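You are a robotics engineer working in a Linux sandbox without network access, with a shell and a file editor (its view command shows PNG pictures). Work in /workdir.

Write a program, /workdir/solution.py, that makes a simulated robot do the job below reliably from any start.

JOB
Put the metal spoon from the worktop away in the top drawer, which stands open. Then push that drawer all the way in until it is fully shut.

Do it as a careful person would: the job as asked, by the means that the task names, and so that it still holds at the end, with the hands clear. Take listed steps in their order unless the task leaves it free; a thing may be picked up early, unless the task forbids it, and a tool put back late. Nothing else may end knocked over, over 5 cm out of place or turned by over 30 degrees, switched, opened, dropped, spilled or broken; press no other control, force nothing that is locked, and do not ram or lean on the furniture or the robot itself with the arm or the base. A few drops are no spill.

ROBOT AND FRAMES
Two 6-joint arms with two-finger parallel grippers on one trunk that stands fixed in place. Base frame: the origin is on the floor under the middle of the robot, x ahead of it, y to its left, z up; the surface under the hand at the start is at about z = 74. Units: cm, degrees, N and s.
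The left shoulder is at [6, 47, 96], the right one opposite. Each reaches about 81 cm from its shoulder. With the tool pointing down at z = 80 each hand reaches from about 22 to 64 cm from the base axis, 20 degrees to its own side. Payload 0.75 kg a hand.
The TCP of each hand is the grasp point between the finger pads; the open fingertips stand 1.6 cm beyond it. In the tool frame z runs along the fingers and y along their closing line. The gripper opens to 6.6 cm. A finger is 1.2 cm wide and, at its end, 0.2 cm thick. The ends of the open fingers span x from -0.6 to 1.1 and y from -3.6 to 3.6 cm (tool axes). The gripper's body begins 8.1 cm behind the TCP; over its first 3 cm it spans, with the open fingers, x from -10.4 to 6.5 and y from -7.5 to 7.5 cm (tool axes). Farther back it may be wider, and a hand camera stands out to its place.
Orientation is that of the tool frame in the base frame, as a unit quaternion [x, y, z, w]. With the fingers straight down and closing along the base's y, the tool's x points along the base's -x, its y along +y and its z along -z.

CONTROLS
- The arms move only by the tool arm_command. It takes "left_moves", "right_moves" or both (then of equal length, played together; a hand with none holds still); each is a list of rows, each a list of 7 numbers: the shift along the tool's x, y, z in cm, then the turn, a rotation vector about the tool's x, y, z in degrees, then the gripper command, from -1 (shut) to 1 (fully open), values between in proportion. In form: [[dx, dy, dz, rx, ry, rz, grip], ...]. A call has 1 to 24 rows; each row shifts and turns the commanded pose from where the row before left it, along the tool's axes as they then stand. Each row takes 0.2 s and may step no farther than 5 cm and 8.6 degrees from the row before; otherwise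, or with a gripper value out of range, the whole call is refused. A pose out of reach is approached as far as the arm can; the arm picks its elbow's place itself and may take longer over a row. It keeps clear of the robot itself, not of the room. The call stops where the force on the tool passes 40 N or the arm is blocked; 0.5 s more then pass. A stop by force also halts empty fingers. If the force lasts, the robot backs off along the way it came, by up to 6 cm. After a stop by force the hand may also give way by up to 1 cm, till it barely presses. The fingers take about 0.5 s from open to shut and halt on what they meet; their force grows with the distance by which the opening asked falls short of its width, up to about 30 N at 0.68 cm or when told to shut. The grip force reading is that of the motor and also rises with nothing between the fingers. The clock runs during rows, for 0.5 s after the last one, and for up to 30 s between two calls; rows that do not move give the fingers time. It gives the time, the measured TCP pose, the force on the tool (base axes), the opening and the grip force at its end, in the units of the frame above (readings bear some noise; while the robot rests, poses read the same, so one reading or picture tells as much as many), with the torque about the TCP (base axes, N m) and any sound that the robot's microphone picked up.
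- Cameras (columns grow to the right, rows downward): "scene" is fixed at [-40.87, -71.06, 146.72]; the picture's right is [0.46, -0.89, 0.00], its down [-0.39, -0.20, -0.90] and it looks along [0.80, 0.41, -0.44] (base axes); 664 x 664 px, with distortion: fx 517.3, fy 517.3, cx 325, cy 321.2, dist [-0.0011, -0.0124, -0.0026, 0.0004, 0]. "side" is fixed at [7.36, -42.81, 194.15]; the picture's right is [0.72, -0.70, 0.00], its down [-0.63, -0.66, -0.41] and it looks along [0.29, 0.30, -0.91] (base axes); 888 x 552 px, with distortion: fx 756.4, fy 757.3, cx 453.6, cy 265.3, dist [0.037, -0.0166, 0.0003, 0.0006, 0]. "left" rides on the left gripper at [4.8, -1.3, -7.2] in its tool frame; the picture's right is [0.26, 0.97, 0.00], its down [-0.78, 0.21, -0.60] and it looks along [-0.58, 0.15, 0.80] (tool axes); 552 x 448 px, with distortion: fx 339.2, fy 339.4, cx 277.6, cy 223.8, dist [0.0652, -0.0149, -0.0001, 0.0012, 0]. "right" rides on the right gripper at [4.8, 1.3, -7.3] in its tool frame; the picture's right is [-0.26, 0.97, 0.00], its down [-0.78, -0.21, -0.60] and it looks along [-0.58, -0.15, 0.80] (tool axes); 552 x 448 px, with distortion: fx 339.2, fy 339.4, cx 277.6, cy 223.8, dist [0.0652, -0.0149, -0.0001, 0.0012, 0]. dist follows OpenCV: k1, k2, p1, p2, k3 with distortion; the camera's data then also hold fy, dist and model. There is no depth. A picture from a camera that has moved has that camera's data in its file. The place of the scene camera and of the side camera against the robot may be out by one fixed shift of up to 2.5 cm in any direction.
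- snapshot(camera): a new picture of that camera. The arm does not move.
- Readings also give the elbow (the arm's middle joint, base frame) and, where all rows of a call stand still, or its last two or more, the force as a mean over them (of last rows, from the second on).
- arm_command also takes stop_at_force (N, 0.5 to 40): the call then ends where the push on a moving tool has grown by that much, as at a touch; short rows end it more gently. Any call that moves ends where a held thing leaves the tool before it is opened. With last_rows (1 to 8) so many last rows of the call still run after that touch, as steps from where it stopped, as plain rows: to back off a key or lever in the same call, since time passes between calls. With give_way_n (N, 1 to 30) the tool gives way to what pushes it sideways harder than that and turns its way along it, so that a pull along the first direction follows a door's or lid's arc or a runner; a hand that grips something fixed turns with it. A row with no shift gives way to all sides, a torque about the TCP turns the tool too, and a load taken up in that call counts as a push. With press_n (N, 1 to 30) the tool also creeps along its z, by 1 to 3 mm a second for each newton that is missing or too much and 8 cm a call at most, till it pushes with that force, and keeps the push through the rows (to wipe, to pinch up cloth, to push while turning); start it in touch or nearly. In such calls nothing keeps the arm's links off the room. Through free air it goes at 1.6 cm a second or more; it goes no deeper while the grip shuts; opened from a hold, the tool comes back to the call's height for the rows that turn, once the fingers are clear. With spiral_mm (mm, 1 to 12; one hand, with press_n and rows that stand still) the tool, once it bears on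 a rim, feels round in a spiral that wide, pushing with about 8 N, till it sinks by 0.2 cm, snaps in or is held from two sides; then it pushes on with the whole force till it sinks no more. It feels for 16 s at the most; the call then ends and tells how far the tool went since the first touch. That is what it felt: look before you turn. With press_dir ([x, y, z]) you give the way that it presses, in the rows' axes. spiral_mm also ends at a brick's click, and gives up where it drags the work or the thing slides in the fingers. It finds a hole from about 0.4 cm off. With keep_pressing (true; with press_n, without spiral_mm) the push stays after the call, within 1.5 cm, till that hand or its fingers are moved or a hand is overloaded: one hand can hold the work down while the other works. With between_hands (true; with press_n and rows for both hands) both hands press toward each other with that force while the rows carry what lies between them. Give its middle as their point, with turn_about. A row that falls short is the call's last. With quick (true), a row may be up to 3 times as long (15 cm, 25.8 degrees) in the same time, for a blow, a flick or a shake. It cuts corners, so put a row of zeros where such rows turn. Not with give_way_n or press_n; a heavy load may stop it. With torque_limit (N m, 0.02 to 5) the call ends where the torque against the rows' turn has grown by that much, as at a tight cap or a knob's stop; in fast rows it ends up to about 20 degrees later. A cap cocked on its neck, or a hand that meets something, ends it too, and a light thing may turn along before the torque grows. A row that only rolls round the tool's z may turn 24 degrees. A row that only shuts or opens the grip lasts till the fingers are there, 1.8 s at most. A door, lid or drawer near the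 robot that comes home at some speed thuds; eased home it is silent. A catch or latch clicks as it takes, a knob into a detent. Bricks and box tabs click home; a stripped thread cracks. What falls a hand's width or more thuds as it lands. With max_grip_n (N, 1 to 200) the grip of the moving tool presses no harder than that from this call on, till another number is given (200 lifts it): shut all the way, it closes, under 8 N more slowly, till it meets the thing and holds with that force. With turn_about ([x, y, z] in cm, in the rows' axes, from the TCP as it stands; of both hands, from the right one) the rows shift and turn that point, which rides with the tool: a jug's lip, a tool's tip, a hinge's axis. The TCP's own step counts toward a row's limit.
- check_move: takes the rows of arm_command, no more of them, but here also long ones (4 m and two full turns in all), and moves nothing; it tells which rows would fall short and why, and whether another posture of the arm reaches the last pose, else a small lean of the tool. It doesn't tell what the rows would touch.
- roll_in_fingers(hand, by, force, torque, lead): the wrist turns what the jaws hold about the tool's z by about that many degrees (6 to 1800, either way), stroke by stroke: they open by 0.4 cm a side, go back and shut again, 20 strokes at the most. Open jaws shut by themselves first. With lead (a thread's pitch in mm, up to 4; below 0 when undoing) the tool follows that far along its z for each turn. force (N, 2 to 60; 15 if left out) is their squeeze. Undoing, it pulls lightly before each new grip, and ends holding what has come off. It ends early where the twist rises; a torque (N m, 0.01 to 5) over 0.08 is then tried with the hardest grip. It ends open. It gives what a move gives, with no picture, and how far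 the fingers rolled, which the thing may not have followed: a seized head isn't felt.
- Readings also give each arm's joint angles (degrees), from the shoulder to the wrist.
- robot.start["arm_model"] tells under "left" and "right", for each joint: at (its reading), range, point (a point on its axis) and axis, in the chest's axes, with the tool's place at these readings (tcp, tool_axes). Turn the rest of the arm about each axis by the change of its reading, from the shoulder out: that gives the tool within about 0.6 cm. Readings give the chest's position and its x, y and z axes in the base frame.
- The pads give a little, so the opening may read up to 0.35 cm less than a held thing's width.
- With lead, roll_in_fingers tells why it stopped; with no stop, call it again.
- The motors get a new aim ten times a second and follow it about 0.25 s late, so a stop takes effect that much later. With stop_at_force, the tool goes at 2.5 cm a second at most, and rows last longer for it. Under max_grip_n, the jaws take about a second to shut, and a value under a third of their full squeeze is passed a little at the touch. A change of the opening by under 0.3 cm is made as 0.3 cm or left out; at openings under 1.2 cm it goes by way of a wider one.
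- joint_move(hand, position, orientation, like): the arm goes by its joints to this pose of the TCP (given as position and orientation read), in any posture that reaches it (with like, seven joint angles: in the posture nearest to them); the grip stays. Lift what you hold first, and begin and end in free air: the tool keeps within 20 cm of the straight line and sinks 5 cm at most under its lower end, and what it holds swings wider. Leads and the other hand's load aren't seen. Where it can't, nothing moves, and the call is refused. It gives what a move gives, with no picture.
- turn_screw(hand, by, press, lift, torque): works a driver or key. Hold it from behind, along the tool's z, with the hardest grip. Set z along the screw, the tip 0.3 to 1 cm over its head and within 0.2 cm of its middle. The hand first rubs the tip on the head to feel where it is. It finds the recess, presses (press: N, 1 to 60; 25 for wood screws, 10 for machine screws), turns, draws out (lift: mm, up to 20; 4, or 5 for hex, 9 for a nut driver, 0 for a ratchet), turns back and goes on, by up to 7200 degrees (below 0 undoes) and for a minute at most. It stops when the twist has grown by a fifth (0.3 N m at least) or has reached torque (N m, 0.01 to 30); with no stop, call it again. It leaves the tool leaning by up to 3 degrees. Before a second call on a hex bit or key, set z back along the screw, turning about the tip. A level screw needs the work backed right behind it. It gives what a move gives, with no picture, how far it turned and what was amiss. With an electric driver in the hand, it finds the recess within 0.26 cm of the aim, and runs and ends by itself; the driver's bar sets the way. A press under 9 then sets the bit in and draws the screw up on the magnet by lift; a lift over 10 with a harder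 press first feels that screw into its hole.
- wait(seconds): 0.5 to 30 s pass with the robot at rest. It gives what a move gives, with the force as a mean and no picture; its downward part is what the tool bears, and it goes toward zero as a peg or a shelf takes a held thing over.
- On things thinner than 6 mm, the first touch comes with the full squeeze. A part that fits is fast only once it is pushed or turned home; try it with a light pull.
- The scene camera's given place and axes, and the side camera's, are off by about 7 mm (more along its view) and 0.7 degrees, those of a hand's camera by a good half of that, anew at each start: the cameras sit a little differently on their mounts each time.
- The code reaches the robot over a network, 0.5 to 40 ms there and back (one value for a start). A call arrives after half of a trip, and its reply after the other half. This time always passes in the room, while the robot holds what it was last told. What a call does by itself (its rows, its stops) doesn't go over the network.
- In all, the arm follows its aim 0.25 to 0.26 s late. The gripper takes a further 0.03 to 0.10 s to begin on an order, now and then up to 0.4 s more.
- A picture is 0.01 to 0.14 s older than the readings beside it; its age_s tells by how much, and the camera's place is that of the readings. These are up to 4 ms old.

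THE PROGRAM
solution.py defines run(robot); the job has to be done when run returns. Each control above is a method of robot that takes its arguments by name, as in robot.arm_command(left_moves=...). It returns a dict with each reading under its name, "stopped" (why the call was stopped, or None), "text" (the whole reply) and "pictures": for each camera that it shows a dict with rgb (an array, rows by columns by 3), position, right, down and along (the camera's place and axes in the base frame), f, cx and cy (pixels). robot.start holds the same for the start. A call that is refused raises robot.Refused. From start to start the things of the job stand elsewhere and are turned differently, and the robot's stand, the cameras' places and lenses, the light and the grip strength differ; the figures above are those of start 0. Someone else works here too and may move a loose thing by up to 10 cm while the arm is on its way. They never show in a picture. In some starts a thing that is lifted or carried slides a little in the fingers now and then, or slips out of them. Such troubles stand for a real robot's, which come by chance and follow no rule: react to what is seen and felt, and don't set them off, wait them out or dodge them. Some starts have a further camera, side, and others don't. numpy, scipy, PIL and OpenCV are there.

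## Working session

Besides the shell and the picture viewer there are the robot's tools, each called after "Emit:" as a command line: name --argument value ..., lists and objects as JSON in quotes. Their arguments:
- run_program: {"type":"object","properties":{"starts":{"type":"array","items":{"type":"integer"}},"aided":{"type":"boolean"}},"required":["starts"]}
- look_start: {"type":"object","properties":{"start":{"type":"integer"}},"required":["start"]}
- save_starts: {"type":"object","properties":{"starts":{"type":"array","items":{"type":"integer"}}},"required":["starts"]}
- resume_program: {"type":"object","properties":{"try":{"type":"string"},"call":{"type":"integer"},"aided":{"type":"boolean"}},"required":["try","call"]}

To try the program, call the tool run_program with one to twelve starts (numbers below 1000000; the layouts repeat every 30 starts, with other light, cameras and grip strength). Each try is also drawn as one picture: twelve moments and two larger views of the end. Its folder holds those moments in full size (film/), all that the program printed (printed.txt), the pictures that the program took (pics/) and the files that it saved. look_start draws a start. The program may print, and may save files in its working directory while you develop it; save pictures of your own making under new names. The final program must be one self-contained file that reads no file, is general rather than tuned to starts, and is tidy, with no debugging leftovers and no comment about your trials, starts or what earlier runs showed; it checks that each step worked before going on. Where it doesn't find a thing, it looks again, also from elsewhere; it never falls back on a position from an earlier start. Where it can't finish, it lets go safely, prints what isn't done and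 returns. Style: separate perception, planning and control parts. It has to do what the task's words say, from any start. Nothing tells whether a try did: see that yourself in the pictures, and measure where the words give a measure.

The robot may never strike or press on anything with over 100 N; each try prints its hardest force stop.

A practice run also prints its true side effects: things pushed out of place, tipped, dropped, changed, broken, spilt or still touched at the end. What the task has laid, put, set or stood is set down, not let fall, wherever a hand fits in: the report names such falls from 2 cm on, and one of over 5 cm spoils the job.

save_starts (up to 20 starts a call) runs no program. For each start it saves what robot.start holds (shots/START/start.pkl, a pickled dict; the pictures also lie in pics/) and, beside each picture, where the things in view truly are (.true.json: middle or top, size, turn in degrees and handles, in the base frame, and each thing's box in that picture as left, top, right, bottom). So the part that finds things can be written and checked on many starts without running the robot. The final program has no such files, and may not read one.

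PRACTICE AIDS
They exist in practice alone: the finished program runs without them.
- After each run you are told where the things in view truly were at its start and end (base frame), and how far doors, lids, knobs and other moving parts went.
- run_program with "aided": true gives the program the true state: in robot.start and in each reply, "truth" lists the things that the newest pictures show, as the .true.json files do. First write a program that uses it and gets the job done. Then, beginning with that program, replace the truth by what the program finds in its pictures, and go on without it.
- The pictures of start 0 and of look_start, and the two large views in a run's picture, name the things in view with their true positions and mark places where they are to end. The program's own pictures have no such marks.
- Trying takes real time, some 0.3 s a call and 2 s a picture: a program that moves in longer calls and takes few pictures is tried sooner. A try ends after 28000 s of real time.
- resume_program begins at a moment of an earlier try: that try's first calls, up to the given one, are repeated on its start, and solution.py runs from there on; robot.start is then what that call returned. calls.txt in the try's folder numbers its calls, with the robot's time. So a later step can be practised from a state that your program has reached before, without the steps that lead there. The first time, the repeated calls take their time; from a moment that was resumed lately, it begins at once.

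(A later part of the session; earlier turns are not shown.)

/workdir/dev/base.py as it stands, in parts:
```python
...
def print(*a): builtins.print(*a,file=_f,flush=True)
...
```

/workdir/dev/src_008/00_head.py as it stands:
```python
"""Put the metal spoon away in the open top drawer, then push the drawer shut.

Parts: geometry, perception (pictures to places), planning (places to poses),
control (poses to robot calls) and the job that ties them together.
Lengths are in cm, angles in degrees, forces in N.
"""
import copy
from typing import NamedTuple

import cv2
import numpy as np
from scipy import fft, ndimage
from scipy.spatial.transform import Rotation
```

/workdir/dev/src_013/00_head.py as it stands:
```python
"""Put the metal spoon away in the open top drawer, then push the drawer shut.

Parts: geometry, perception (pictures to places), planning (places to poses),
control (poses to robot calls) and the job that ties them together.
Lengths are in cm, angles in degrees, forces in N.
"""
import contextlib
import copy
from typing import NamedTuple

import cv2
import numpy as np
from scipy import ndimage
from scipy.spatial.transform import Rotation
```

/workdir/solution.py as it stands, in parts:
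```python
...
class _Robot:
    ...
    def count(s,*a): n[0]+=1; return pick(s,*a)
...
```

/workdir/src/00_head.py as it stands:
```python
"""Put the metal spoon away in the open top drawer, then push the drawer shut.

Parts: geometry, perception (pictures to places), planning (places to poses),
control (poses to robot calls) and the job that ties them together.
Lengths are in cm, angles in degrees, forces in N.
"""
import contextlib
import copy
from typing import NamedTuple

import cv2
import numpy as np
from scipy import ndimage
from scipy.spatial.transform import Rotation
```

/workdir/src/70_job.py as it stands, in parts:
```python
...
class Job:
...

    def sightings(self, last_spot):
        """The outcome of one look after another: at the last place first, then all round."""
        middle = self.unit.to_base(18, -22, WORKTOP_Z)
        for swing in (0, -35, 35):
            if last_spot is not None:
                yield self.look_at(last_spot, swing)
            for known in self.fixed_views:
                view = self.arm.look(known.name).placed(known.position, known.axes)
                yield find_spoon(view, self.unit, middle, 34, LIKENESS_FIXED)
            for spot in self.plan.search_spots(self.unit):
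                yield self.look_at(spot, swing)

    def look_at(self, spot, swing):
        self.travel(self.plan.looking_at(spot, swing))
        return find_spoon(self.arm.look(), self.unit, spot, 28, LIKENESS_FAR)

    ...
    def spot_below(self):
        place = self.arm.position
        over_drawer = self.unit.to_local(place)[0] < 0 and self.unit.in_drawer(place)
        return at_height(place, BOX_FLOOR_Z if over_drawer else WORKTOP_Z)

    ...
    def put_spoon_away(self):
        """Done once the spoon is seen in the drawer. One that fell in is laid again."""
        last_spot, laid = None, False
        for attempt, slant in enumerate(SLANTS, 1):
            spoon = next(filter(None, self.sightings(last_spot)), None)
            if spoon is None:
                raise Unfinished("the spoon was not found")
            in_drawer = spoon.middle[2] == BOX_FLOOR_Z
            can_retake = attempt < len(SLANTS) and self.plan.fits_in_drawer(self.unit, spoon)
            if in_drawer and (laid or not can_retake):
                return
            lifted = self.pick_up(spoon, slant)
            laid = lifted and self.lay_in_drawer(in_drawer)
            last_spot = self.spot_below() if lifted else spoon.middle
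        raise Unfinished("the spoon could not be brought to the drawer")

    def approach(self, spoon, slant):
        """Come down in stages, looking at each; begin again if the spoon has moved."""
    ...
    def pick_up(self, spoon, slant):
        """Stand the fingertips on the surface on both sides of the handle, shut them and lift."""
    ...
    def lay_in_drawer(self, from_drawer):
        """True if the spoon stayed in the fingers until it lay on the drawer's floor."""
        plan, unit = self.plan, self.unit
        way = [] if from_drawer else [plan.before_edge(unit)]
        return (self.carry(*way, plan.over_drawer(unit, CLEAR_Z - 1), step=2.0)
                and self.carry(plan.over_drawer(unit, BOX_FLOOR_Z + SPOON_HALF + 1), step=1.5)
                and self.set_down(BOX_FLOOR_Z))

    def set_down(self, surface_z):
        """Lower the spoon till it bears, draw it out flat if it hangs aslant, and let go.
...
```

Emit:
run_program --starts '[3047,3039,3061,3075,3076,3077,3078,3080,3084,3088,3071,3089]' --aided true

```text
start 3047: the program ran to its end; ended at 255 s after 144 calls; force stops 0; side effects: none; picture: runs/015_start3047/film.png
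truly, at the start (base frame, cm): spoon middle [50.6, -39.6, 91.9], turned 40.0 degrees; top sink unit drawer inside top [61.9, -11.8, 76.8], turned -135.0 degrees; top sink unit drawer middle [57.2, -7.1, 78.7], slid to 32.0 (shut 0.0, open 47.5); tub of dish soap paste middle [66.1, -43.5, 92.7], turned -135.0 degrees
truly, at the end (base frame, cm): spoon middle [70.3, -31.7, 77.7], turned 47.0 degrees; top sink unit drawer middle [79.9, -29.7, 78.7], slid to -0.0 (shut 0.0, open 47.5)
truly, parts that move: top sink unit drawer slides from 0 (shut) to 475 (open) mm: 320 at the start, -0 to 320 on the way, -0 at the end; second sink unit drawer slides from 0 (shut) to 475 (open) mm: 0 at the start, 0 to 0 on the way, 0 at the end; third sink unit drawer slides from 0 (shut) to 475 (open) mm: 0 at the start, 0 to 0 on the way, 0 at the end
picked after 1 attempt(s), w=0.35, tilt=21; next d=61 roll=31
picked after 1 attempt(s), w=0.3, tilt=14; next d=63 roll=23
picked after 2 attempt(s), w=0.37, tilt=16; next d=30 roll=43
picked after 1 attempt(s), w=0.37, tilt=7; The spoon lies in the top drawer, and the drawer is shut.

start 3039: the program ran to its end; ended at 243 s after 129 calls; force stops 0; side effects: none; picture: runs/015_start3039/film.png
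truly, at the start (base frame, cm): spoon middle [58.1, -33.5, 91.9], turned 96.0 degrees; top sink unit drawer inside top [61.9, -11.8, 76.8], turned -135.0 degrees; top sink unit drawer middle [57.2, -7.1, 78.7], slid to 32.0 (shut 0.0, open 47.5); tap spout middle [47.9, -93.5, 118.2], turned to 0.0 degrees (shut 0.0, open 60.0)
truly, at the end (base frame, cm): spoon middle [68.7, -35.3, 77.7], turned 30.0 degrees; top sink unit drawer middle [79.9, -29.7, 78.7], slid to -0.0 (shut 0.0, open 47.5)
truly, parts that move: top sink unit drawer slides from 0 (shut) to 475 (open) mm: 320 at the start, -0 to 321.8 on the way, -0 at the end; tap spout turns from 0 (shut) to 60 (open) degrees: 0 at the start, 0 to 0 on the way, 0 at the end; second sink unit drawer slides from 0 (shut) to 475 (open) mm: 0 at the start, 0 to 0 on the way, 0 at the end; third sink unit drawer slides from 0 (shut) to 475 (open) mm: 0 at the start, 0 to 0 on the way, 0 at the end
picked after 1 attempt(s), w=0.4, tilt=4; next d=58 roll=-114
picked after 1 attempt(s), w=0.55, tilt=20; next d=60 roll=158
picked after 1 attempt(s), w=0.36, tilt=13; next d=26 roll=52
picked after 1 attempt(s), w=0.61, tilt=64; The spoon lies in the top drawer, and the drawer is shut.

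start 3061: the program ran to its end; ended at 291 s after 149 calls; force stops 0; side effects: none; picture: runs/015_start3061/film.png
truly, at the start (base frame, cm): spoon middle [48.6, -36.1, 91.9], turned -168.0 degrees; top sink unit drawer inside top [61.9, -11.8, 76.8], turned -135.0 degrees; top sink unit drawer middle [57.2, -7.1, 78.7], slid to 32.0 (shut 0.0, open 47.5)
truly, at the end (base frame, cm): spoon middle [70.0, -32.6, 77.7], turned 43.0 degrees; top sink unit drawer middle [79.9, -29.7, 78.7], slid to -0.0 (shut 0.0, open 47.5)
truly, parts that move: top sink unit drawer slides from 0 (shut) to 475 (open) mm: 320 at the start, -0 to 320.1 on the way, -0 at the end; second sink unit drawer slides from 0 (shut) to 475 (open) mm: 0 at the start, 0 to 0 on the way, 0 at the end; third sink unit drawer slides from 0 (shut) to 475 (open) mm: 0 at the start, 0 to 0 on the way, 0 at the end
picked after 2 attempt(s), w=0.28, tilt=6; next d=57 roll=-58
picked after 1 attempt(s), w=0.3, tilt=10; next d=59 roll=-156
picked after 1 attempt(s), w=0.35, tilt=15; next d=31 roll=-126
picked after 1 attempt(s), w=0.3, tilt=5; The spoon lies in the top drawer, and the drawer is shut.

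start 3075: the program ran to its end; ended at 301 s after 166 calls; force stops 1, the hardest at 40 N; side effects: none; picture: runs/015_start3075/film.png
truly, at the start (base frame, cm): spoon middle [52.0, -36.3, 91.9], turned -22.0 degrees; top sink unit drawer inside top [61.9, -11.8, 76.8], turned -135.0 degrees; top sink unit drawer middle [57.2, -7.1, 78.7], slid to 32.0 (shut 0.0, open 47.5); tap spout middle [47.9, -93.5, 118.2], turned to 0.0 degrees (shut 0.0, open 60.0)
truly, at the end (base frame, cm): spoon middle [69.2, -32.9, 77.7], turned 42.0 degrees; top sink unit drawer middle [79.9, -29.7, 78.7], slid to -0.0 (shut 0.0, open 47.5)
truly, parts that move: top sink unit drawer slides from 0 (shut) to 475 (open) mm: 320 at the start, 0 to 320 on the way, -0 at the end; tap spout turns from 0 (shut) to 60 (open) degrees: 0 at the start, 0 to 0 on the way, 0 at the end; second sink unit drawer slides from 0 (shut) to 475 (open) mm: 0 at the start, 0 to 0 on the way, 0 at the end; third sink unit drawer slides from 0 (shut) to 475 (open) mm: 0 at the start, 0 to 0 on the way, 0 at the end
picked after 1 attempt(s), w=0.3, tilt=4; next d=60 roll=-105
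picked after 1 attempt(s), w=0.0, tilt=64; next d=62 roll=-66
picked after 2 attempt(s), w=0.1, tilt=62; next d=58 roll=177
picked after 1 attempt(s), w=0.36, tilt=15; The spoon lies in the top drawer, and the drawer is shut.

start 3076: the program ran to its end; ended at 254 s after 138 calls; force stops 0; side effects: none; picture: runs/015_start3076/film.png
truly, at the start (base frame, cm): spoon middle [54.8, -38.5, 91.9], turned -114.0 degrees; top sink unit drawer inside top [61.9, -11.8, 76.8], turned -135.0 degrees; top sink unit drawer middle [57.2, -7.1, 78.7], slid to 32.0 (shut 0.0, open 47.5); tap spout middle [47.9, -93.5, 118.2], turned to 0.0 degrees (shut 0.0, open 60.0); tap lever middle [49.2, -103.2, 98.2], turned to 0.0 degrees (shut 0.0, open 40.0); plug middle [66.5, -85.2, 92.6], turned -135.0 degrees
truly, at the end (base frame, cm): spoon middle [69.4, -32.7, 77.7], turned 42.0 degrees; top sink unit drawer middle [79.9, -29.7, 78.7], slid to -0.0 (shut 0.0, open 47.5)
truly, parts that move: top sink unit drawer slides from 0 (shut) to 475 (open) mm: 320 at the start, 0 to 320 on the way, -0 at the end; tap spout turns from 0 (shut) to 60 (open) degrees: 0 at the start, 0 to 0 on the way, 0 at the end; tap lever turns from 0 (shut) to 40 (open) degrees: 0 at the start, 0 to 0 on the way, 0 at the end; second sink unit drawer slides from 0 (shut) to 475 (open) mm: 0 at the start, 0 to 0 on the way, 0 at the end; third sink unit drawer slides from 0 (shut) to 475 (open) mm: 0 at the start, 0 to 0 on the way, 0 at the end
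picked after 1 attempt(s), w=0.26, tilt=5; next d=54 roll=-8
picked after 1 attempt(s), w=0.26, tilt=20; next d=59 roll=35
picked after 1 attempt(s), w=0.33, tilt=11; next d=58 roll=-43
picked after 1 attempt(s), w=0.35, tilt=11; The spoon lies in the top drawer, and the drawer is shut.

start 3077: the program ran to its end; ended at 362 s after 207 calls; force stops 0; side effects: spoon tipped; picture: runs/015_start3077/film.png
truly, at the start (base frame, cm): spoon middle [50.6, -39.6, 91.9], turned 40.0 degrees; top sink unit drawer inside top [61.9, -11.8, 76.8], turned -135.0 degrees; top sink unit drawer middle [57.2, -7.1, 78.7], slid to 32.0 (shut 0.0, open 47.5)
truly, at the end (base frame, cm): spoon middle [69.7, -31.5, 77.7], turned 47.0 degrees; top sink unit drawer middle [79.9, -29.7, 78.7], slid to -0.0 (shut 0.0, open 47.5)
truly, parts that move: top sink unit drawer slides from 0 (shut) to 475 (open) mm: 320 at the start, 0 to 320 on the way, -0 at the end; second sink unit drawer slides from 0 (shut) to 475 (open) mm: 0 at the start, 0 to 0 on the way, 0 at the end; spray bottle trigger turns from 0 (shut) to 20 (open) degrees: -0 at the start, -0 to -0 on the way, -0 at the end; third sink unit drawer slides from 0 (shut) to 475 (open) mm: 0 at the start, 0 to 0 on the way, 0 at the end
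picked after 1 attempt(s), w=0.35, tilt=66; next d=63 roll=134
picked after 2 attempt(s), w=0.53, tilt=177; next d=58 roll=139
picked after 3 attempt(s), w=0.58, tilt=174; next d=52 roll=101
picked after 1 attempt(s), w=0.58, tilt=173; The spoon lies in the top drawer, and the drawer is shut.

start 3078: the program ran to its end; ended at 324 s after 167 calls; force stops 0; side effects: none; picture: runs/015_start3078/film.png
truly, at the start (base frame, cm): spoon middle [54.2, -43.9, 91.9], turned -102.0 degrees; top sink unit drawer inside top [61.9, -11.8, 76.8], turned -135.0 degrees; top sink unit drawer middle [57.2, -7.1, 78.7], slid to 32.0 (shut 0.0, open 47.5); tap spout middle [47.9, -93.5, 118.2], turned to 0.0 degrees (shut 0.0, open 60.0)
truly, at the end (base frame, cm): spoon middle [70.2, -34.4, 77.7], turned 30.0 degrees; top sink unit drawer middle [79.9, -29.7, 78.7], slid to -0.0 (shut 0.0, open 47.5)
truly, parts that move: top sink unit drawer slides from 0 (shut) to 475 (open) mm: 320 at the start, 0 to 323.2 on the way, -0 at the end; tap spout turns from 0 (shut) to 60 (open) degrees: 0 at the start, 0 to 0 on the way, 0 at the end; second sink unit drawer slides from 0 (shut) to 475 (open) mm: 0 at the start, 0 to 0 on the way, 0 at the end; third sink unit drawer slides from 0 (shut) to 475 (open) mm: 0 at the start, 0 to 0 on the way, 0 at the end
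picked after 2 attempt(s), w=0.36, tilt=10; next d=57 roll=-138
picked after 2 attempt(s), w=0.39, tilt=6; next d=59 roll=176
picked after 1 attempt(s), w=0.39, tilt=4; next d=57 roll=-93
picked after 1 attempt(s), w=0.11, tilt=69; The spoon lies in the top drawer, and the drawer is shut.

start 3080: the program ran to its end; ended at 299 s after 173 calls; force stops 0; side effects: none; picture: runs/015_start3080/film.png
truly, at the start (base frame, cm): spoon middle [46.8, -44.5, 91.9], turned 17.0 degrees; top sink unit drawer inside top [61.9, -11.8, 76.8], turned -135.0 degrees; top sink unit drawer middle [57.2, -7.1, 78.7], slid to 32.0 (shut 0.0, open 47.5)
truly, at the end (base frame, cm): spoon middle [69.7, -31.6, 77.7], turned 43.0 degrees; top sink unit drawer middle [79.9, -29.7, 78.7], slid to -0.0 (shut 0.0, open 47.5)
truly, parts that move: top sink unit drawer slides from 0 (shut) to 475 (open) mm: 320 at the start, -0 to 320 on the way, -0 at the end; tap spout turns from 0 (shut) to 60 (open) degrees: 0 at the start, 0 to 0 on the way, 0 at the end; second sink unit drawer slides from 0 (shut) to 475 (open) mm: 0 at the start, 0 to 0 on the way, 0 at the end; third sink unit drawer slides from 0 (shut) to 475 (open) mm: 0 at the start, 0 to 0 on the way, 0 at the end
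picked after 2 attempt(s), w=0.28, tilt=22; next d=30 roll=40
picked after 1 attempt(s), w=0.31, tilt=8; next d=58 roll=-157
picked after 1 attempt(s), w=0.29, tilt=18; next d=27 roll=51
picked after 1 attempt(s), w=0.39, tilt=7; The spoon lies in the top drawer, and the drawer is shut.

start 3084: the program ran to its end; ended at 268 s after 137 calls; force stops 0; side effects: none; picture: runs/015_start3084/film.png
truly, at the start (base frame, cm): spoon middle [50.2, -34.8, 91.9], turned -91.0 degrees; top sink unit drawer inside top [61.9, -11.8, 76.8], turned -135.0 degrees; top sink unit drawer middle [57.2, -7.1, 78.7], slid to 32.0 (shut 0.0, open 47.5)
truly, at the end (base frame, cm): spoon middle [69.2, -33.1, 77.7], turned 43.0 degrees; top sink unit drawer middle [79.9, -29.7, 78.7], slid to -0.0 (shut 0.0, open 47.5)
truly, parts that move: top sink unit drawer slides from 0 (shut) to 475 (open) mm: 320 at the start, -0 to 320 on the way, -0 at the end; second sink unit drawer slides from 0 (shut) to 475 (open) mm: 0 at the start, 0 to 0 on the way, 0 at the end; third sink unit drawer slides from 0 (shut) to 475 (open) mm: 0 at the start, 0 to 0 on the way, 0 at the end
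picked after 1 attempt(s), w=0.31, tilt=18; next d=60 roll=120
picked after 1 attempt(s), w=0.58, tilt=18; next d=57 roll=-82
picked after 1 attempt(s), w=0.37, tilt=1; next d=26 roll=-122
picked after 1 attempt(s), w=0.31, tilt=12; The spoon lies in the top drawer, and the drawer is shut.

start 3088: the program ran to its end; ended at 307 s after 174 calls; force stops 0; side effects: none; picture: runs/015_start3088/film.png
truly, at the start (base frame, cm): spoon middle [54.0, -35.2, 91.9], turned 121.0 degrees; top sink unit drawer inside top [61.9, -11.8, 76.8], turned -135.0 degrees; top sink unit drawer middle [57.2, -7.1, 78.7], slid to 32.0 (shut 0.0, open 47.5); tub of dish soap paste middle [73.8, -51.2, 92.7], turned -135.0 degrees; oven glove middle [82.2, -21.2, 92.4], turned -130.0 degrees
truly, at the end (base frame, cm): spoon middle [68.9, -33.2, 77.7], turned 17.0 degrees; top sink unit drawer middle [79.9, -29.7, 78.7], slid to -0.0 (shut 0.0, open 47.5)
truly, parts that move: top sink unit drawer slides from 0 (shut) to 475 (open) mm: 320 at the start, -0 to 320 on the way, -0 at the end; second sink unit drawer slides from 0 (shut) to 475 (open) mm: 0 at the start, 0 to 0 on the way, 0 at the end; tap spout turns from 0 (shut) to 60 (open) degrees: 0 at the start, 0 to 0 on the way, 0 at the end; third sink unit drawer slides from 0 (shut) to 475 (open) mm: 0 at the start, 0 to 0 on the way, 0 at the end
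picked after 2 attempt(s), w=0.4, tilt=14; next d=26 roll=55
picked after 1 attempt(s), w=0.44, tilt=18; next d=60 roll=-136
picked after 1 attempt(s), w=0.36, tilt=12; next d=60 roll=-56
picked after 2 attempt(s), w=0.08, tilt=74; The spoon lies in the top drawer, and the drawer is shut.

start 3071: the program ran to its end; ended at 277 s after 147 calls; force stops 0; side effects: none; picture: runs/015_start3071/film.png
truly, at the start (base frame, cm): spoon middle [55.4, -41.6, 91.9], turned 113.0 degrees; top sink unit drawer inside top [58.4, -15.3, 76.8], turned -135.0 degrees; top sink unit drawer middle [53.7, -10.6, 78.7], slid to 32.0 (shut 0.0, open 47.5)
truly, at the end (base frame, cm): spoon middle [65.5, -36.5, 77.7], turned 39.0 degrees; top sink unit drawer middle [76.3, -33.3, 78.7], slid to -0.0 (shut 0.0, open 47.5)
truly, parts that move: top sink unit drawer slides from 0 (shut) to 475 (open) mm: 320 at the start, 0 to 320 on the way, -0 at the end; second sink unit drawer slides from 0 (shut) to 475 (open) mm: 0 at the start, 0 to 0 on the way, 0 at the end; tap spout turns from 0 (shut) to 60 (open) degrees: 0 at the start, 0 to 0 on the way, 0 at the end; spray bottle trigger turns from 0 (shut) to 20 (open) degrees: -0 at the start, -0 to -0 on the way, -0 at the end; third sink unit drawer slides from 0 (shut) to 475 (open) mm: 0 at the start, 0 to 0 on the way, 0 at the end
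picked after 2 attempt(s), w=0.4, tilt=10; next d=62 roll=-52
picked after 1 attempt(s), w=0.3, tilt=11; next d=56 roll=-24
picked after 1 attempt(s), w=0.3, tilt=6; next d=25 roll=-114
picked after 1 attempt(s), w=0.3, tilt=14; The spoon lies in the top drawer, and the drawer is shut.

start 3089: the program ran to its end; ended at 254 s after 137 calls; force stops 0; side effects: none; picture: runs/015_start3089/film.png
truly, at the start (base frame, cm): spoon middle [47.0, -47.7, 91.9], turned 6.0 degrees; top sink unit drawer inside top [61.9, -18.9, 76.8], turned -135.0 degrees; top sink unit drawer middle [57.2, -14.2, 78.7], slid to 32.0 (shut 0.0, open 47.5)
truly, at the end (base frame, cm): spoon middle [69.4, -40.0, 77.7], turned 19.0 degrees; top sink unit drawer middle [79.9, -36.8, 78.7], slid to -0.0 (shut 0.0, open 47.5)
truly, parts that move: top sink unit drawer slides from 0 (shut) to 475 (open) mm: 320 at the start, 0 to 320 on the way, -0 at the end; second sink unit drawer slides from 0 (shut) to 475 (open) mm: 0 at the start, 0 to 0 on the way, 0 at the end; third sink unit drawer slides from 0 (shut) to 475 (open) mm: 0 at the start, 0 to 0 on the way, 0 at the end
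picked after 1 attempt(s), w=0.29, tilt=21; next d=58 roll=-121
picked after 1 attempt(s), w=0.34, tilt=14; next d=29 roll=56
picked after 1 attempt(s), w=0.36, tilt=14; next d=57 roll=-90
picked after 1 attempt(s), w=0.13, tilt=75; The spoon lies in the top drawer, and the drawer is shut.
```

```bash
cd /workdir/runs && grep -n -B3 -A2 STOP 015_start3075/trace.txt | cut -c1-230; echo; awk '/TARGET/{n++} n==1' 015_start3077/trace.txt | cut -c1-180 | head -18; echo; python - <<'E'
import glob,re
for kind in ('lay_in_drawer.set_down.ease','set_down.ease'):
    out=[]
    for f in sorted(glob.glob('0*/trace.txt')):
        L=open(f).read().split('\n')
        for i,l in enumerate(L):
            if l.startswith(kind) and 'sp=' in l:
                t=lambda s:int(re.search(r'sp=\[.*?\],[-\d.]+,(\d+)',s).group(1))
                try:
                    a,b=t(l),t(L[i+1]); w=float(re.search(r'w=([\d.]+)',l).group(1)); ln=int(re.search(r'ln=(\d+)',l).group(1))
                except Exception: continue
                out.append((a,b,w,ln,f[:13]))
    print(kind,len(out)); print([o for o in sorted(out) if o[0]>35 and o[0]<150])
E
```

```text
105-pick_up.press                t=171.4 p=[66.79, -29.67, 93.38] h=-74 ln=21 F=[-35.  -8.  10.] w=4.37 q7=90 dr=32.0 sp=[65.9, -29.1, 91.9],-75.0,14 
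106-    [34] find_spoon [ 66.02 -29.11  91.  ] -75 score=0.57
107-pick_up.ease                 t=173.2 p=[66.81, -29.66, 93.38] h=-74 ln=21 F=[-10.  -2.  15.] w=4.39 q7=90 dr=32.0 sp=[65.9, -29.1, 91.9],-75.0,14 
108:pick_up.set_opening          t=174.1 p=[66.93, -29.62, 92.91] h=-74 ln=21 F=[-3. -1. -2.] w=1.35 q7=90 dr=32.0 sp=[66.6, -28.9, 91.9],-80.0,14 STOP stopped in row 1 (right hand): the force on the tool passed its limit at 40 N 
109-pick_up.set_opening          t=175.4 p=[66.81, -29.66, 93.0] h=-75 ln=20 F=[11.  3.  4.] w=0.1 q7=90 dr=32.0 sp=[66.3, -28.9, 92.4],-89.0,68  stops so far: 1, the hardest at 40 N
110-pick_up.carry.move           t=177.1 p=[66.73, -29.71, 98.42] h=-74 ln=27 F=[20.  5. -1.] w=0.1 q7=90 dr=32.0 sp=[66.3, -28.9, 97.8],-90.0,62  stops so far: 1, the hardest at 40 N

TARGET far [ 67.57 -32.61  91.  ] 147 d 63.2 tub 9.8
carry.move                   t=46.2 p=[66.67, -32.27, 100.42] h=144 ln=26 F=[-27.  -7.  -8.] w=0.39 q7=-134 dr=32.0 sp=[67.2, -32.8, 100.6],69.0,88 
set_down.press               t=48.3 p=[67.02, -32.18, 99.93] h=144 ln=27 F=[-1. -1.  4.] w=0.39 q7=-134 dr=32.0 sp=[67.5, -32.7, 100.1],67.0,89 
set_down                     t=50.5 p=[68.34, -32.54, 99.7] h=143 ln=29 F=[-23.  -4.  12.] w=0.39 q7=-135 dr=32.0 sp=[68.8, -33.1, 99.9],67.0,89 
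set_down.press               t=52.6 p=[68.58, -32.57, 99.69] h=143 ln=30 F=[ 7.  3. 22.] w=0.39 q7=-135 dr=32.0 sp=[69.1, -33.1, 99.9],66.0,89 
set_down                     t=54.7 p=[70.09, -33.09, 99.6] h=143 ln=31 F=[-34.  -4.  12.] w=0.39 q7=-136 dr=32.0 sp=[70.6, -33.7, 99.8],65.0,90 
set_down.press               t=56.8 p=[70.25, -33.17, 99.59] h=143 ln=31 F=[-8.  1. 21.] w=0.39 q7=-136 dr=32.0 sp=[70.7, -33.7, 99.8],65.0,90 
set_down                     t=59.0 p=[71.75, -33.89, 99.55] h=143 ln=32 F=[-33.  -2.  15.] w=0.39 q7=-137 dr=32.0 sp=[72.1, -34.4, 99.7],64.0,91 
set_down.press               t=61.1 p=[71.88, -33.95, 99.57] h=143 ln=32 F=[-29.  -2.  13.] w=0.37 q7=-137 dr=32.0 sp=[72.2, -34.5, 99.7],64.0,91 
set_down                     t=63.2 p=[68.64, -33.35, 99.57] h=142 ln=31 F=[26.  2. 23.] w=0.36 q7=-134 dr=32.0 sp=[69.1, -33.9, 99.8],59.0,95 
set_down.press               t=65.3 p=[68.35, -33.16, 99.59] h=142 ln=30 F=[-15.  -5.   6.] w=0.36 q7=-134 dr=32.0 sp=[68.8, -33.7, 99.8],61.0,95 
set_down                     t=67.5 p=[66.15, -31.71, 99.61] h=142 ln=30 F=[26.  3. 20.] w=0.36 q7=-131 dr=32.0 sp=[66.6, -32.3, 99.8],60.0,95 
set_down.press               t=69.6 p=[65.99, -31.64, 99.6] h=142 ln=30 F=[22.  2. 21.] w=0.36 q7=-131 dr=32.0 sp=[66.5, -32.2, 99.8],60.0,96 
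set_down.ease                t=70.3 p=[65.95, -31.62, 99.61] h=142 ln=30 F=[24.  3. 17.] w=0.35 q7=-131 dr=32.0 sp=[66.4, -32.2, 99.8],60.0,96 
set_down.set_opening         t=72.1 p=[65.94, -31.64, 99.65] h=142 ln=30 F=[7. 2. 3.] w=2.95 q7=-131 dr=32.0 sp=[66.4, -32.1, 99.8],62.0,96 
travel.move                  t=76.4 p=[29.31, -22.07, 115.69] h=45 ln=1 F=[ 1. -0. -9.] w=6.54 q7=2 dr=32.0 sp=[59.9, -33.9, 92.0],27.0,177 
PLACED
    [14] find_spoon None

lay_in_drawer.set_down.ease 86
[(37, 17, 0.25, 2, '012_start2405'), (65, 14, 0.35, 3, '011_start96/t'), (88, 17, 0.0, 1, '010_start95/t'), (89, 14, 0.0, 2, '010_start99/t'), (89, 14, 0.0, 2, '015_start3039'), (90, 2, 0.0, 1, '015_start3078'), (95, 1, 0.08, 1, '015_start3088'), (96, 0, 0.12, 2, '014_start3050'), (97, 3, 0.1, 2, '015_start3089'), (99, 17, 0.0, 1, '014_start3033')]
set_down.ease 69
[(42, 14, 0.27, 22, '015_start3084'), (58, 0, 0.0, 30, '015_start3075'), (69, 3, 0.0, 31, '014_start3049'), (70, 14, 0.0, 26, '015_start3088'), (75, 14, 0.0, 17, '014_start3048'), (79, 17, 0.0, 26, '015_start3047'), (80, 0, 0.0, 34, '015_start3047'), (82, 17, 0.0, 18, '014_start3033'), (84, 14, 0.0, 16, '015_start3071'), (85, 4, 0.0, 3, '015_start3089'), (86, 0, 0.0, 20, '015_start3061'), (86, 14, 0.0, 4, '014_start3031'), (93, 12, 0.15, 4, '014_start3054'), (93, 14, 0.1, 17, '015_start3075'), (96, 4, 0.0, 4, '014_start3048'), (96, 96, 0.35, 30, '015_start3077'), (97, 17, 0.0, 28, '014_start3031'), (107, 177, 0.0, 17, '014_start3049'), (112, 177, 0.08, 16, '014_start3050')]
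```

```bash
cd /workdir/runs && python - <<'E'
import glob,re
for f in sorted(glob.glob('015*/trace.txt')):
    L=open(f).read().split('\n')
    for i,l in enumerate(L):
        if l.startswith(('look_at.travel','travel.rise')) and any(x.startswith(('pick_up','approach')) for x in L[i-2:i]) and not L[i-1].startswith(('travel.rise','look_at')):
            print(f[:13]); print('\n'.join('   '+x[:150] for x in L[i-4:i]))
E
```

```text
015_start3047
   pick_up.approach.move        t=107.3 p=[61.98, -27.67, 100.61] h=64 ln=19 F=[-25. -10.  -7.] w=6.6 q7=-43 dr=32.0 sp=[64.5, -24.1, 91.9],63.0,0 
       [19] find_spoon [ 65.21 -23.69  91.  ] 61 score=0.61
   pick_up.approach.move        t=110.3 p=[64.22, -23.45, 96.05] h=64 ln=23 F=[-27. -12.  -4.] w=6.6 q7=-39 dr=32.0 sp=[57.7, -27.2, 91.9],61.0,17 
       [20] find_spoon None
015_start3061
   pick_up.approach.move        t=14.6 p=[51.06, -36.26, 99.93] h=-178 ln=1 F=[22.  4.  4.] w=6.6 q7=-169 dr=32.0 sp=[48.6, -36.1, 91.9],-168.0,0 
       [7] find_spoon [ 47.48 -36.59  91.  ] -166 score=0.70
   pick_up.approach.move        t=17.0 p=[46.62, -36.91, 96.7] h=-176 ln=0 F=[18.  4.  2.] w=6.6 q7=-170 dr=32.0 sp=[52.0, -41.1, 91.9],-172.0,4 
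       [8] find_spoon None
015_start3071
   pick_up.approach.move        t=13.9 p=[57.53, -46.07, 101.38] h=115 ln=1 F=[-10.  -0.  -0.] w=6.6 q7=-114 dr=32.0 sp=[55.4, -41.6, 91.9],113.0,0 
       [7] find_spoon [ 56.3  -42.95  91.  ] 116 score=0.75
   pick_up.approach.move        t=16.6 p=[55.93, -42.16, 94.55] h=116 ln=3 F=[26.  1.  2.] w=6.6 q7=-111 dr=32.0 sp=[53.4, -50.8, 91.9],124.0,3 
       [8] find_spoon None
015_start3075
       [29] find_spoon [ 65.5 -29.5  91. ] -63 score=0.48
   pick_up.ease                 t=144.3 p=[66.56, -30.12, 93.42] h=-63 ln=21 F=[-10.  -2.  13.] w=4.33 q7=78 dr=32.0 sp=[65.4, -29.4, 91.9],-65.0,0 
   pick_up.set_opening          t=145.6 p=[66.76, -30.1, 92.75] h=-63 ln=21 F=[ 2.  0. 10.] w=0.0 q7=78 dr=32.0 sp=[65.8, -29.1, 92.4],-74.0,69 
   pick_up.set_opening          t=147.5 p=[66.9, -30.01, 93.47] h=-63 ln=22 F=[6. 1. 4.] w=4.24 q7=78 dr=32.0 sp=[65.4, -29.2, 91.9],-75.0,17 
015_start3077
   pick_up.approach.move        t=12.1 p=[48.76, -42.7, 101.62] h=38 ln=1 F=[ 2. -1.  8.] w=6.6 q7=-32 dr=32.0 sp=[50.6, -39.6, 91.9],40.0,0 
       [7] find_spoon [ 50.52 -40.52  91.  ] 38 score=0.81
   pick_up.approach.move        t=14.9 p=[50.94, -40.1, 96.07] h=38 ln=1 F=[-17.  -4.  -3.] w=6.6 q7=-29 dr=32.0 sp=[56.5, -40.0, 91.9],31.0,14 
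       [8] find_spoon [ 56.64 -40.51  91.  ] 30 score=0.45
015_start3077
       [20] find_spoon [ 59.54 -33.93  91.  ] 25 score=0.58
   pick_up.ease                 t=98.3 p=[60.93, -33.57, 92.67] h=25 ln=6 F=[-22.  -5.  -2.] w=4.25 q7=-11 dr=32.0 sp=[59.9, -33.9, 92.0],27.0,177 
   pick_up.set_opening          t=99.6 p=[60.99, -33.7, 92.69] h=25 ln=6 F=[5. 0. 7.] w=0.53 q7=-11 dr=32.0 sp=[60.1, -34.4, 91.9],28.0,178 
   pick_up.carry.move           t=101.9 p=[61.02, -33.62, 97.29] h=25 ln=9 F=[18.  4.  6.] w=0.0 q7=-11 dr=32.0 sp=[59.9, -34.8, 92.0],29.0,177 STOP stop
015_start3077
       [32] find_spoon [ 61.97 -28.95  91.  ] 158 score=0.64
   pick_up.ease                 t=177.4 p=[61.19, -28.6, 92.84] h=157 ln=10 F=[-5. -2.  6.] w=4.31 q7=-139 dr=32.0 sp=[61.8, -29.1, 92.0],158.0,177 
   pick_up.set_opening          t=178.7 p=[61.15, -28.61, 92.78] h=157 ln=10 F=[6. 2. 7.] w=0.59 q7=-139 dr=32.0 sp=[61.8, -28.9, 91.9],159.0,178 
   pick_up.carry.move           t=181.0 p=[61.12, -28.55, 97.47] h=157 ln=13 F=[-2. -0. -2.] w=0.0 q7=-139 dr=32.0 sp=[63.2, -27.1, 92.0],171.0,177 STOP 
015_start3077
       [38] find_spoon [ 63.22 -26.92  91.  ] 169 score=0.62
   pick_up.ease                 t=211.7 p=[62.38, -26.59, 92.91] h=169 ln=14 F=[-4. -2.  3.] w=4.29 q7=-150 dr=32.0 sp=[63.2, -27.1, 92.0],171.0,177 
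   pick_up.set_opening          t=213.0 p=[62.29, -26.6, 92.86] h=170 ln=13 F=[-5. -3.  1.] w=0.58 q7=-150 dr=32.0 sp=[63.1, -26.8, 91.9],172.0,178 
   pick_up.carry.move           t=215.5 p=[62.36, -26.59, 98.0] h=169 ln=18 F=[-4. -0. -2.] w=0.0 q7=-150 dr=32.0 sp=[64.3, -26.1, 92.1],171.0,177 STOP s
015_start3078
   pick_up.approach.move        t=18.2 p=[55.51, -39.53, 101.72] h=-100 ln=1 F=[6. 2. 8.] w=6.59 q7=108 dr=32.0 sp=[54.2, -43.9, 91.9],-102.0,0 
       [7] find_spoon [ 54.75 -42.73  91.  ] -99 score=0.71
   pick_up.approach.move        t=21.1 p=[54.59, -43.75, 94.52] h=-99 ln=2 F=[23.  3.  2.] w=6.59 q7=103 dr=32.0 sp=[60.2, -43.3, 91.9],-95.0,17 
       [8] find_spoon None
015_start3078
       [19] find_spoon [ 60.21 -27.46  91.  ] -121 score=0.69
   pick_up.ease                 t=101.7 p=[59.98, -27.8, 92.94] h=-120 ln=7 F=[-13.  -4.   2.] w=4.31 q7=140 dr=32.0 sp=[60.3, -27.3, 91.9],-123.0,14 
   pick_up.set_opening          t=103.0 p=[59.87, -27.84, 92.69] h=-121 ln=7 F=[11.  4.  9.] w=0.0 q7=140 dr=32.0 sp=[59.9, -26.9, 92.5],-134.0,79 
   pick_up.set_opening          t=104.3 p=[60.24, -28.36, 92.94] h=-121 ln=7 F=[-7. -5.  2.] w=4.21 q7=140 dr=32.0 sp=[59.7, -26.8, 91.9],-139.0,17 
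015_start3080
       [12] find_spoon [ 47.47 -44.71  91.  ] 21 score=0.61
   pick_up.ease                 t=30.5 p=[48.55, -44.43, 92.61] h=20 ln=1 F=[ 0. -1. 13.] w=4.27 q7=-16 dr=32.0 sp=[46.8, -44.5, 91.9],17.0,0 
   pick_up.set_opening          t=31.9 p=[48.63, -44.85, 92.61] h=20 ln=1 F=[-1. -3.  9.] w=0.0 q7=-16 dr=32.0 sp=[46.8, -44.8, 92.6],24.0,94 
   pick_up.set_opening          t=33.2 p=[48.27, -43.4, 92.65] h=20 ln=1 F=[-3.  6. 16.] w=4.2 q7=-16 dr=32.0 sp=[46.2, -43.4, 91.9],29.0,17 
015_start3088
   pick_up.approach.move        t=14.3 p=[56.8, -39.87, 101.65] h=121 ln=1 F=[4. 0. 7.] w=6.6 q7=-113 dr=32.0 sp=[54.0, -35.2, 91.9],121.0,0 
       [8] find_spoon [ 54.84 -36.69  91.  ] 120 score=0.73
   pick_up.approach.move        t=17.0 p=[54.33, -35.83, 94.39] h=120 ln=2 F=[26.  6.  1.] w=6.6 q7=-108 dr=32.0 sp=[48.3, -39.4, 91.9],116.0,17 
       [9] find_spoon None
015_start3088
       [38] find_spoon [ 63.4  -29.51  91.  ] -47 score=0.47
   pick_up.ease                 t=215.0 p=[64.39, -30.43, 93.15] h=-49 ln=15 F=[ 6.  2. 10.] w=4.32 q7=64 dr=32.0 sp=[63.0, -29.1, 91.9],-47.0,14 
   pick_up.set_opening          t=216.4 p=[64.3, -30.43, 92.87] h=-49 ln=15 F=[11.  3.  8.] w=0.0 q7=64 dr=32.0 sp=[62.5, -29.3, 92.4],-54.0,73 
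   pick_up.set_opening          t=217.7 p=[64.49, -30.2, 93.16] h=-50 ln=16 F=[20.  6. 12.] w=4.2 q7=64 dr=32.0 sp=[62.1, -29.7, 91.9],-54.0,4 
```

```bash
cd /workdir/runs && cat > ../dev/closing.py <<'E'
import glob,re,sys,numpy as np
def P(l):
    m=re.search(r'sp=\[(.*?)\],([-\d.]+),(\d+)',l); 
    return dict(c=np.array(eval(m.group(1))),yaw=float(m.group(2)),tilt=int(m.group(3)),w=float(re.search(r' w=([\d.]+)',l).group(1)),ln=int(re.search(r'ln=(\d+)',l).group(1)),h=int(re.search(r' h=(-?\d+)',l).group(1)),p=np.array(eval(re.search(r' p=(\[.*?\])',l).group(1))))
rows=[]
for f in sorted(sum([glob.glob(f'/workdir/runs/{g}/trace.txt') for g in sys.argv[1:]],[])):
    L=[l for l in open(f).read().split('\n') if 'sp=[' in l]
    for i,l in enumerate(L):
        if l.startswith('pick_up.ease'):
            j=i+1
            while 'STOP' in L[j]: j+=1
            a,b,c=P(l),P(L[j]),P(L[j+1])
            if a['tilt']>150: continue
            n=np.array([-np.sin(np.radians(a['yaw'])),np.cos(np.radians(a['yaw'])),0]); t=np.array([n[1],-n[0],0])
            lifted=L[j+1].startswith('pick_up.carry')
            k=j+1
            while k+1<len(L) and 'carry' in L[k+1]: k+=1
            d=P(L[k])
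            rows.append((b['w'],f.split('/')[-2],a['ln'],round((b['c']-a['c'])@n,1),round((b['p']-b['c'])@t,1),round((a['h']-a['yaw']+180)%360-180),a['tilt'],b['tilt'],(c['w'],c['tilt']) if lifted else None,(d['w'],d['tilt']) if lifted else None))
print(len(rows),'w run lean sideshift gripx yawerr tilt0 tilt1 lifted carried')
for r in sorted(rows):
    if r[0]<0.27 or r[7]>25 or (r[9] and r[9][1]>40): print(*r)
print('good:',len(G:=[r for r in rows if r[9] and r[9][1]<=40]),'w',np.percentile([r[0] for r in G],[0,5,25,50,75,100]),'|shift|',np.percentile([abs(r[3]) for r in G],[25,50,75,95]),'x',np.percentile([r[4] for r in G],[5,25,50,75,95]))
E
python ../dev/closing.py '00[7-9]*' '01[0-5]*'
```

```text
168 w run lean sideshift gripx yawerr tilt0 tilt1 lifted carried
0.0 014_start3031 2 -0.4 1.7 12 0 88 None None
0.0 014_start3050 1 -0.2 1.7 3 0 91 None None
0.0 015_start3075 21 0.5 1.3 2 0 69 None None
0.0 015_start3078 7 -0.6 0.8 3 14 79 None None
0.0 015_start3080 1 -0.3 1.7 3 0 94 None None
0.0 015_start3088 15 -0.5 2.1 -2 14 73 None None
0.08 015_start3088 12 -0.3 1.2 -1 0 77 (0.08, 74) (0.08, 86)
0.1 015_start3075 21 0.4 0.9 1 14 68 (0.1, 62) (0.1, 93)
0.11 015_start3078 10 -0.1 0.7 2 0 72 (0.11, 69) (0.0, 89)
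0.12 014_start3031 17 0.2 1.2 2 17 95 (0.12, 96) (0.12, 89)
0.15 014_start3054 18 0.5 1.3 3 17 71 None None
0.2 014_start3033 16 -0.1 2.5 -9 14 78 (0.2, 77) (0.0, 90)
0.23 012_start1212 0 -0.4 2.3 0 0 20 (0.23, 18) (0.23, 22)
0.25 008_start61 2 -0.2 1.7 12 0 18 None None
0.25 011_start108 0 -0.5 1.8 4 4 20 (0.37, 14) (0.37, 22)
0.26 007_start34 1 0.1 2.3 -1 0 10 None None
0.26 008_start64 1 0.2 1.9 -1 4 6 None None
0.26 012_start1221 1 0.5 1.6 1 0 16 (0.26, 19) (0.26, 18)
0.26 015_start3076 3 -0.1 2.0 3 0 7 (0.26, 5) (0.26, 12)
0.26 015_start3076 4 -0.4 2.1 4 0 18 (0.26, 20) (0.26, 15)
0.28 012_start2405 1 -0.6 1.4 3 0 26 (0.28, 29) (0.28, 30)
0.3 011_start96 1 0.0 1.6 -2 0 1 (0.37, 76) (0.37, 71)
0.31 012_start1227 3 0.1 1.6 4 0 5 (0.31, 9) (0.36, 67)
0.31 015_start3077 1 -0.7 1.3 -3 14 20 (0.35, 66) (0.39, 88)
0.33 014_start3049 20 0.1 1.1 -4 4 1 (0.39, 38) (0.03, 107)
0.34 014_start3034 0 -0.2 1.1 0 14 3 (0.34, 41) (0.37, 64)
0.36 009_start76 3 0.4 1.0 2 2 14 (0.36, 13) (0.55, 69)
0.42 010_start95 1 -0.3 0.5 1 14 11 (0.11, 94) (0.13, 95)
0.42 015_start3075 20 0.9 0.6 2 14 17 (0.0, 64) (0.0, 59)
0.42 015_start3089 13 0.4 1.1 -3 14 16 (0.13, 75) (0.13, 87)
0.44 010_start99 0 0.0 0.2 2 14 14 (0.63, 51) (0.42, 50)
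0.45 010_start94 0 0.0 0.3 0 0 0 (0.42, 59) (0.42, 59)
0.45 010_start96 2 0.2 0.4 -1 0 5 (0.5, 54) (0.0, 156)
0.46 015_start3039 0 0.2 0.5 0 4 3 (0.61, 64) (0.4, 61)
good: 125 w [0.23 0.27 0.3  0.35 0.4  0.74] |shift| [0.1 0.2 0.4 0.6] x [-0.08  0.9   1.4   1.9   2.3 ]
```

```bash
cd /workdir/runs && python - <<'E'
import glob,re,numpy as np
for g in ('012*','014*','015*'):
    Z=[]
    for f in sorted(glob.glob(g+'/trace.txt')):
        for l in open(f):
            if l.startswith('pick_up.approach.move'):
                p=eval(re.search(r' p=(\[.*?\])',l).group(1))
                if 90<p[2]<98.5: Z.append(p[2])
    print(g,len(Z),np.percentile(Z,[0,2,10,25,50,75,90,100]))
E
sed -n 8,26p 015_start3088/trace.txt | cut -c1-170
```

```text
012* 22 [94.52   94.5452 94.725  95.97   96.3    96.4975 96.595  97.03  ]
014* 101 [94.57 94.67 95.76 96.12 96.41 96.58 96.83 97.17]
015* 95 [94.39   94.5056 95.76   96.09   96.41   96.605  96.77   97.22  ]
pick_up.approach.move        t=14.3 p=[56.8, -39.87, 101.65] h=121 ln=1 F=[4. 0. 7.] w=6.6 q7=-113 dr=32.0 sp=[54.0, -35.2, 91.9],121.0,0 
    [8] find_spoon [ 54.84 -36.69  91.  ] 120 score=0.73
pick_up.approach.move        t=17.0 p=[54.33, -35.83, 94.39] h=120 ln=2 F=[26.  6.  1.] w=6.6 q7=-108 dr=32.0 sp=[48.3, -39.4, 91.9],116.0,17 
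    [9] find_spoon None
travel.rise.move             t=19.5 p=[54.08, -35.8, 99.94] h=121 ln=1 F=[ -1.  -1. -10.] w=6.6 q7=-107 dr=32.0 sp=[48.3, -39.4, 91.9],116.0,17 
look_at.travel.move          t=23.2 p=[41.86, -39.09, 118.25] h=12 ln=1 F=[  1.   1. -11.] w=6.6 q7=0 dr=32.0 sp=[48.3, -39.4, 91.9],116.0,17 
    [10] find_spoon [ 48.58 -40.97  91.  ] 112 score=0.71
approach.travel.move         t=27.6 p=[50.63, -47.59, 110.7] h=112 ln=2 F=[-23.   1. -14.] w=6.6 q7=-113 dr=32.0 sp=[48.3, -39.4, 91.9],116.0,17 
    [11] find_spoon [ 48.77 -41.24  91.  ] 112 score=0.60
pick_up.approach.move        t=30.3 p=[50.49, -44.33, 99.93] h=113 ln=1 F=[22.  1.  6.] w=6.6 q7=-109 dr=32.0 sp=[48.3, -39.4, 91.9],116.0,17 
    [12] find_spoon [ 48.67 -40.67  91.  ] 115 score=0.59
pick_up.approach.move        t=32.9 p=[48.25, -39.74, 96.51] h=115 ln=1 F=[21.  3.  2.] w=6.6 q7=-105 dr=32.0 sp=[48.3, -39.4, 91.9],116.0,17 
    [13] find_spoon [ 48.3  -39.73  91.  ] 116 score=0.56
pick_up.approach.move        t=34.4 p=[47.83, -38.86, 96.52] h=116 ln=0 F=[20.  3.  2.] w=6.6 q7=-105 dr=32.0 sp=[48.3, -39.4, 91.9],116.0,17 
    [14] find_spoon [ 48.22 -39.39  91.  ] 117 score=0.54
pick_up.set_opening          t=36.6 p=[47.73, -38.73, 96.52] h=116 ln=0 F=[18.  4.  1.] w=4.32 q7=-105 dr=32.0 sp=[48.3, -39.4, 91.9],116.0,17 
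pick_up.press                t=38.7 p=[47.86, -38.72, 95.36] h=116 ln=2 F=[9. 0. 7.] w=4.32 q7=-105 dr=32.0 sp=[48.3, -39.4, 91.9],116.0,17 
pick_up.press                t=40.8 p=[47.92, -38.69, 93.4] h=116 ln=2 F=[3. 0. 6.] w=4.32 q7=-105 dr=32.0 sp=[48.3, -39.4, 91.9],116.0,17 
pick_up.press                t=43.0 p=[47.97, -38.71, 92.7] h=116 ln=2 F=[-2.  0.  4.] w=4.28 q7=-104 dr=32.0 sp=[48.3, -39.4, 91.9],116.0,17 
```

```bash
cd /workdir && python - <<'E'
def sub(f,a,b):
    s=open(f).read(); assert s.count(a)==1,(f,a); open(f,'w').write(s.replace(a,b))
J='src/70_job.py'
sub(J,"last_spot, laid = None, False","looks, laid = self.sightings(), False")
sub(J,"next(filter(None, self.sightings(last_spot)), None)","next(filter(None, looks), None)")
sub(J,'''            lifted = self.pick_up(spoon, slant)
            laid = lifted and self.lay_in_drawer(in_drawer)
            last_spot = self.spot_below() if lifted else spoon.middle
''','''            if self.pick_up(spoon, slant):
                laid = self.lay_in_drawer(in_drawer)
                looks = self.sightings(self.spot_below())
            else:
                looks = itertools.chain([self.look_at(spoon.middle)], looks)
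''')
sub(J,"def sightings(self, last_spot):","def sightings(self, last_spot=None):")
sub(J,"def look_at(self, spot, swing):","def look_at(self, spot, swing=0):")
sub('src/00_head.py',"import copy\n","import copy\nimport itertools\n")
E
./build.sh final; python -m pyflakes solution.py 2>/dev/null; awk 'length>100' solution.py; grep -n "open(\|pickle\|truth" solution.py; sha1sum solution.py
```

```text
960 solution.py
fdb1b965a97bad4bf34e334d71c0d89e39a1f2ca  solution.py
```

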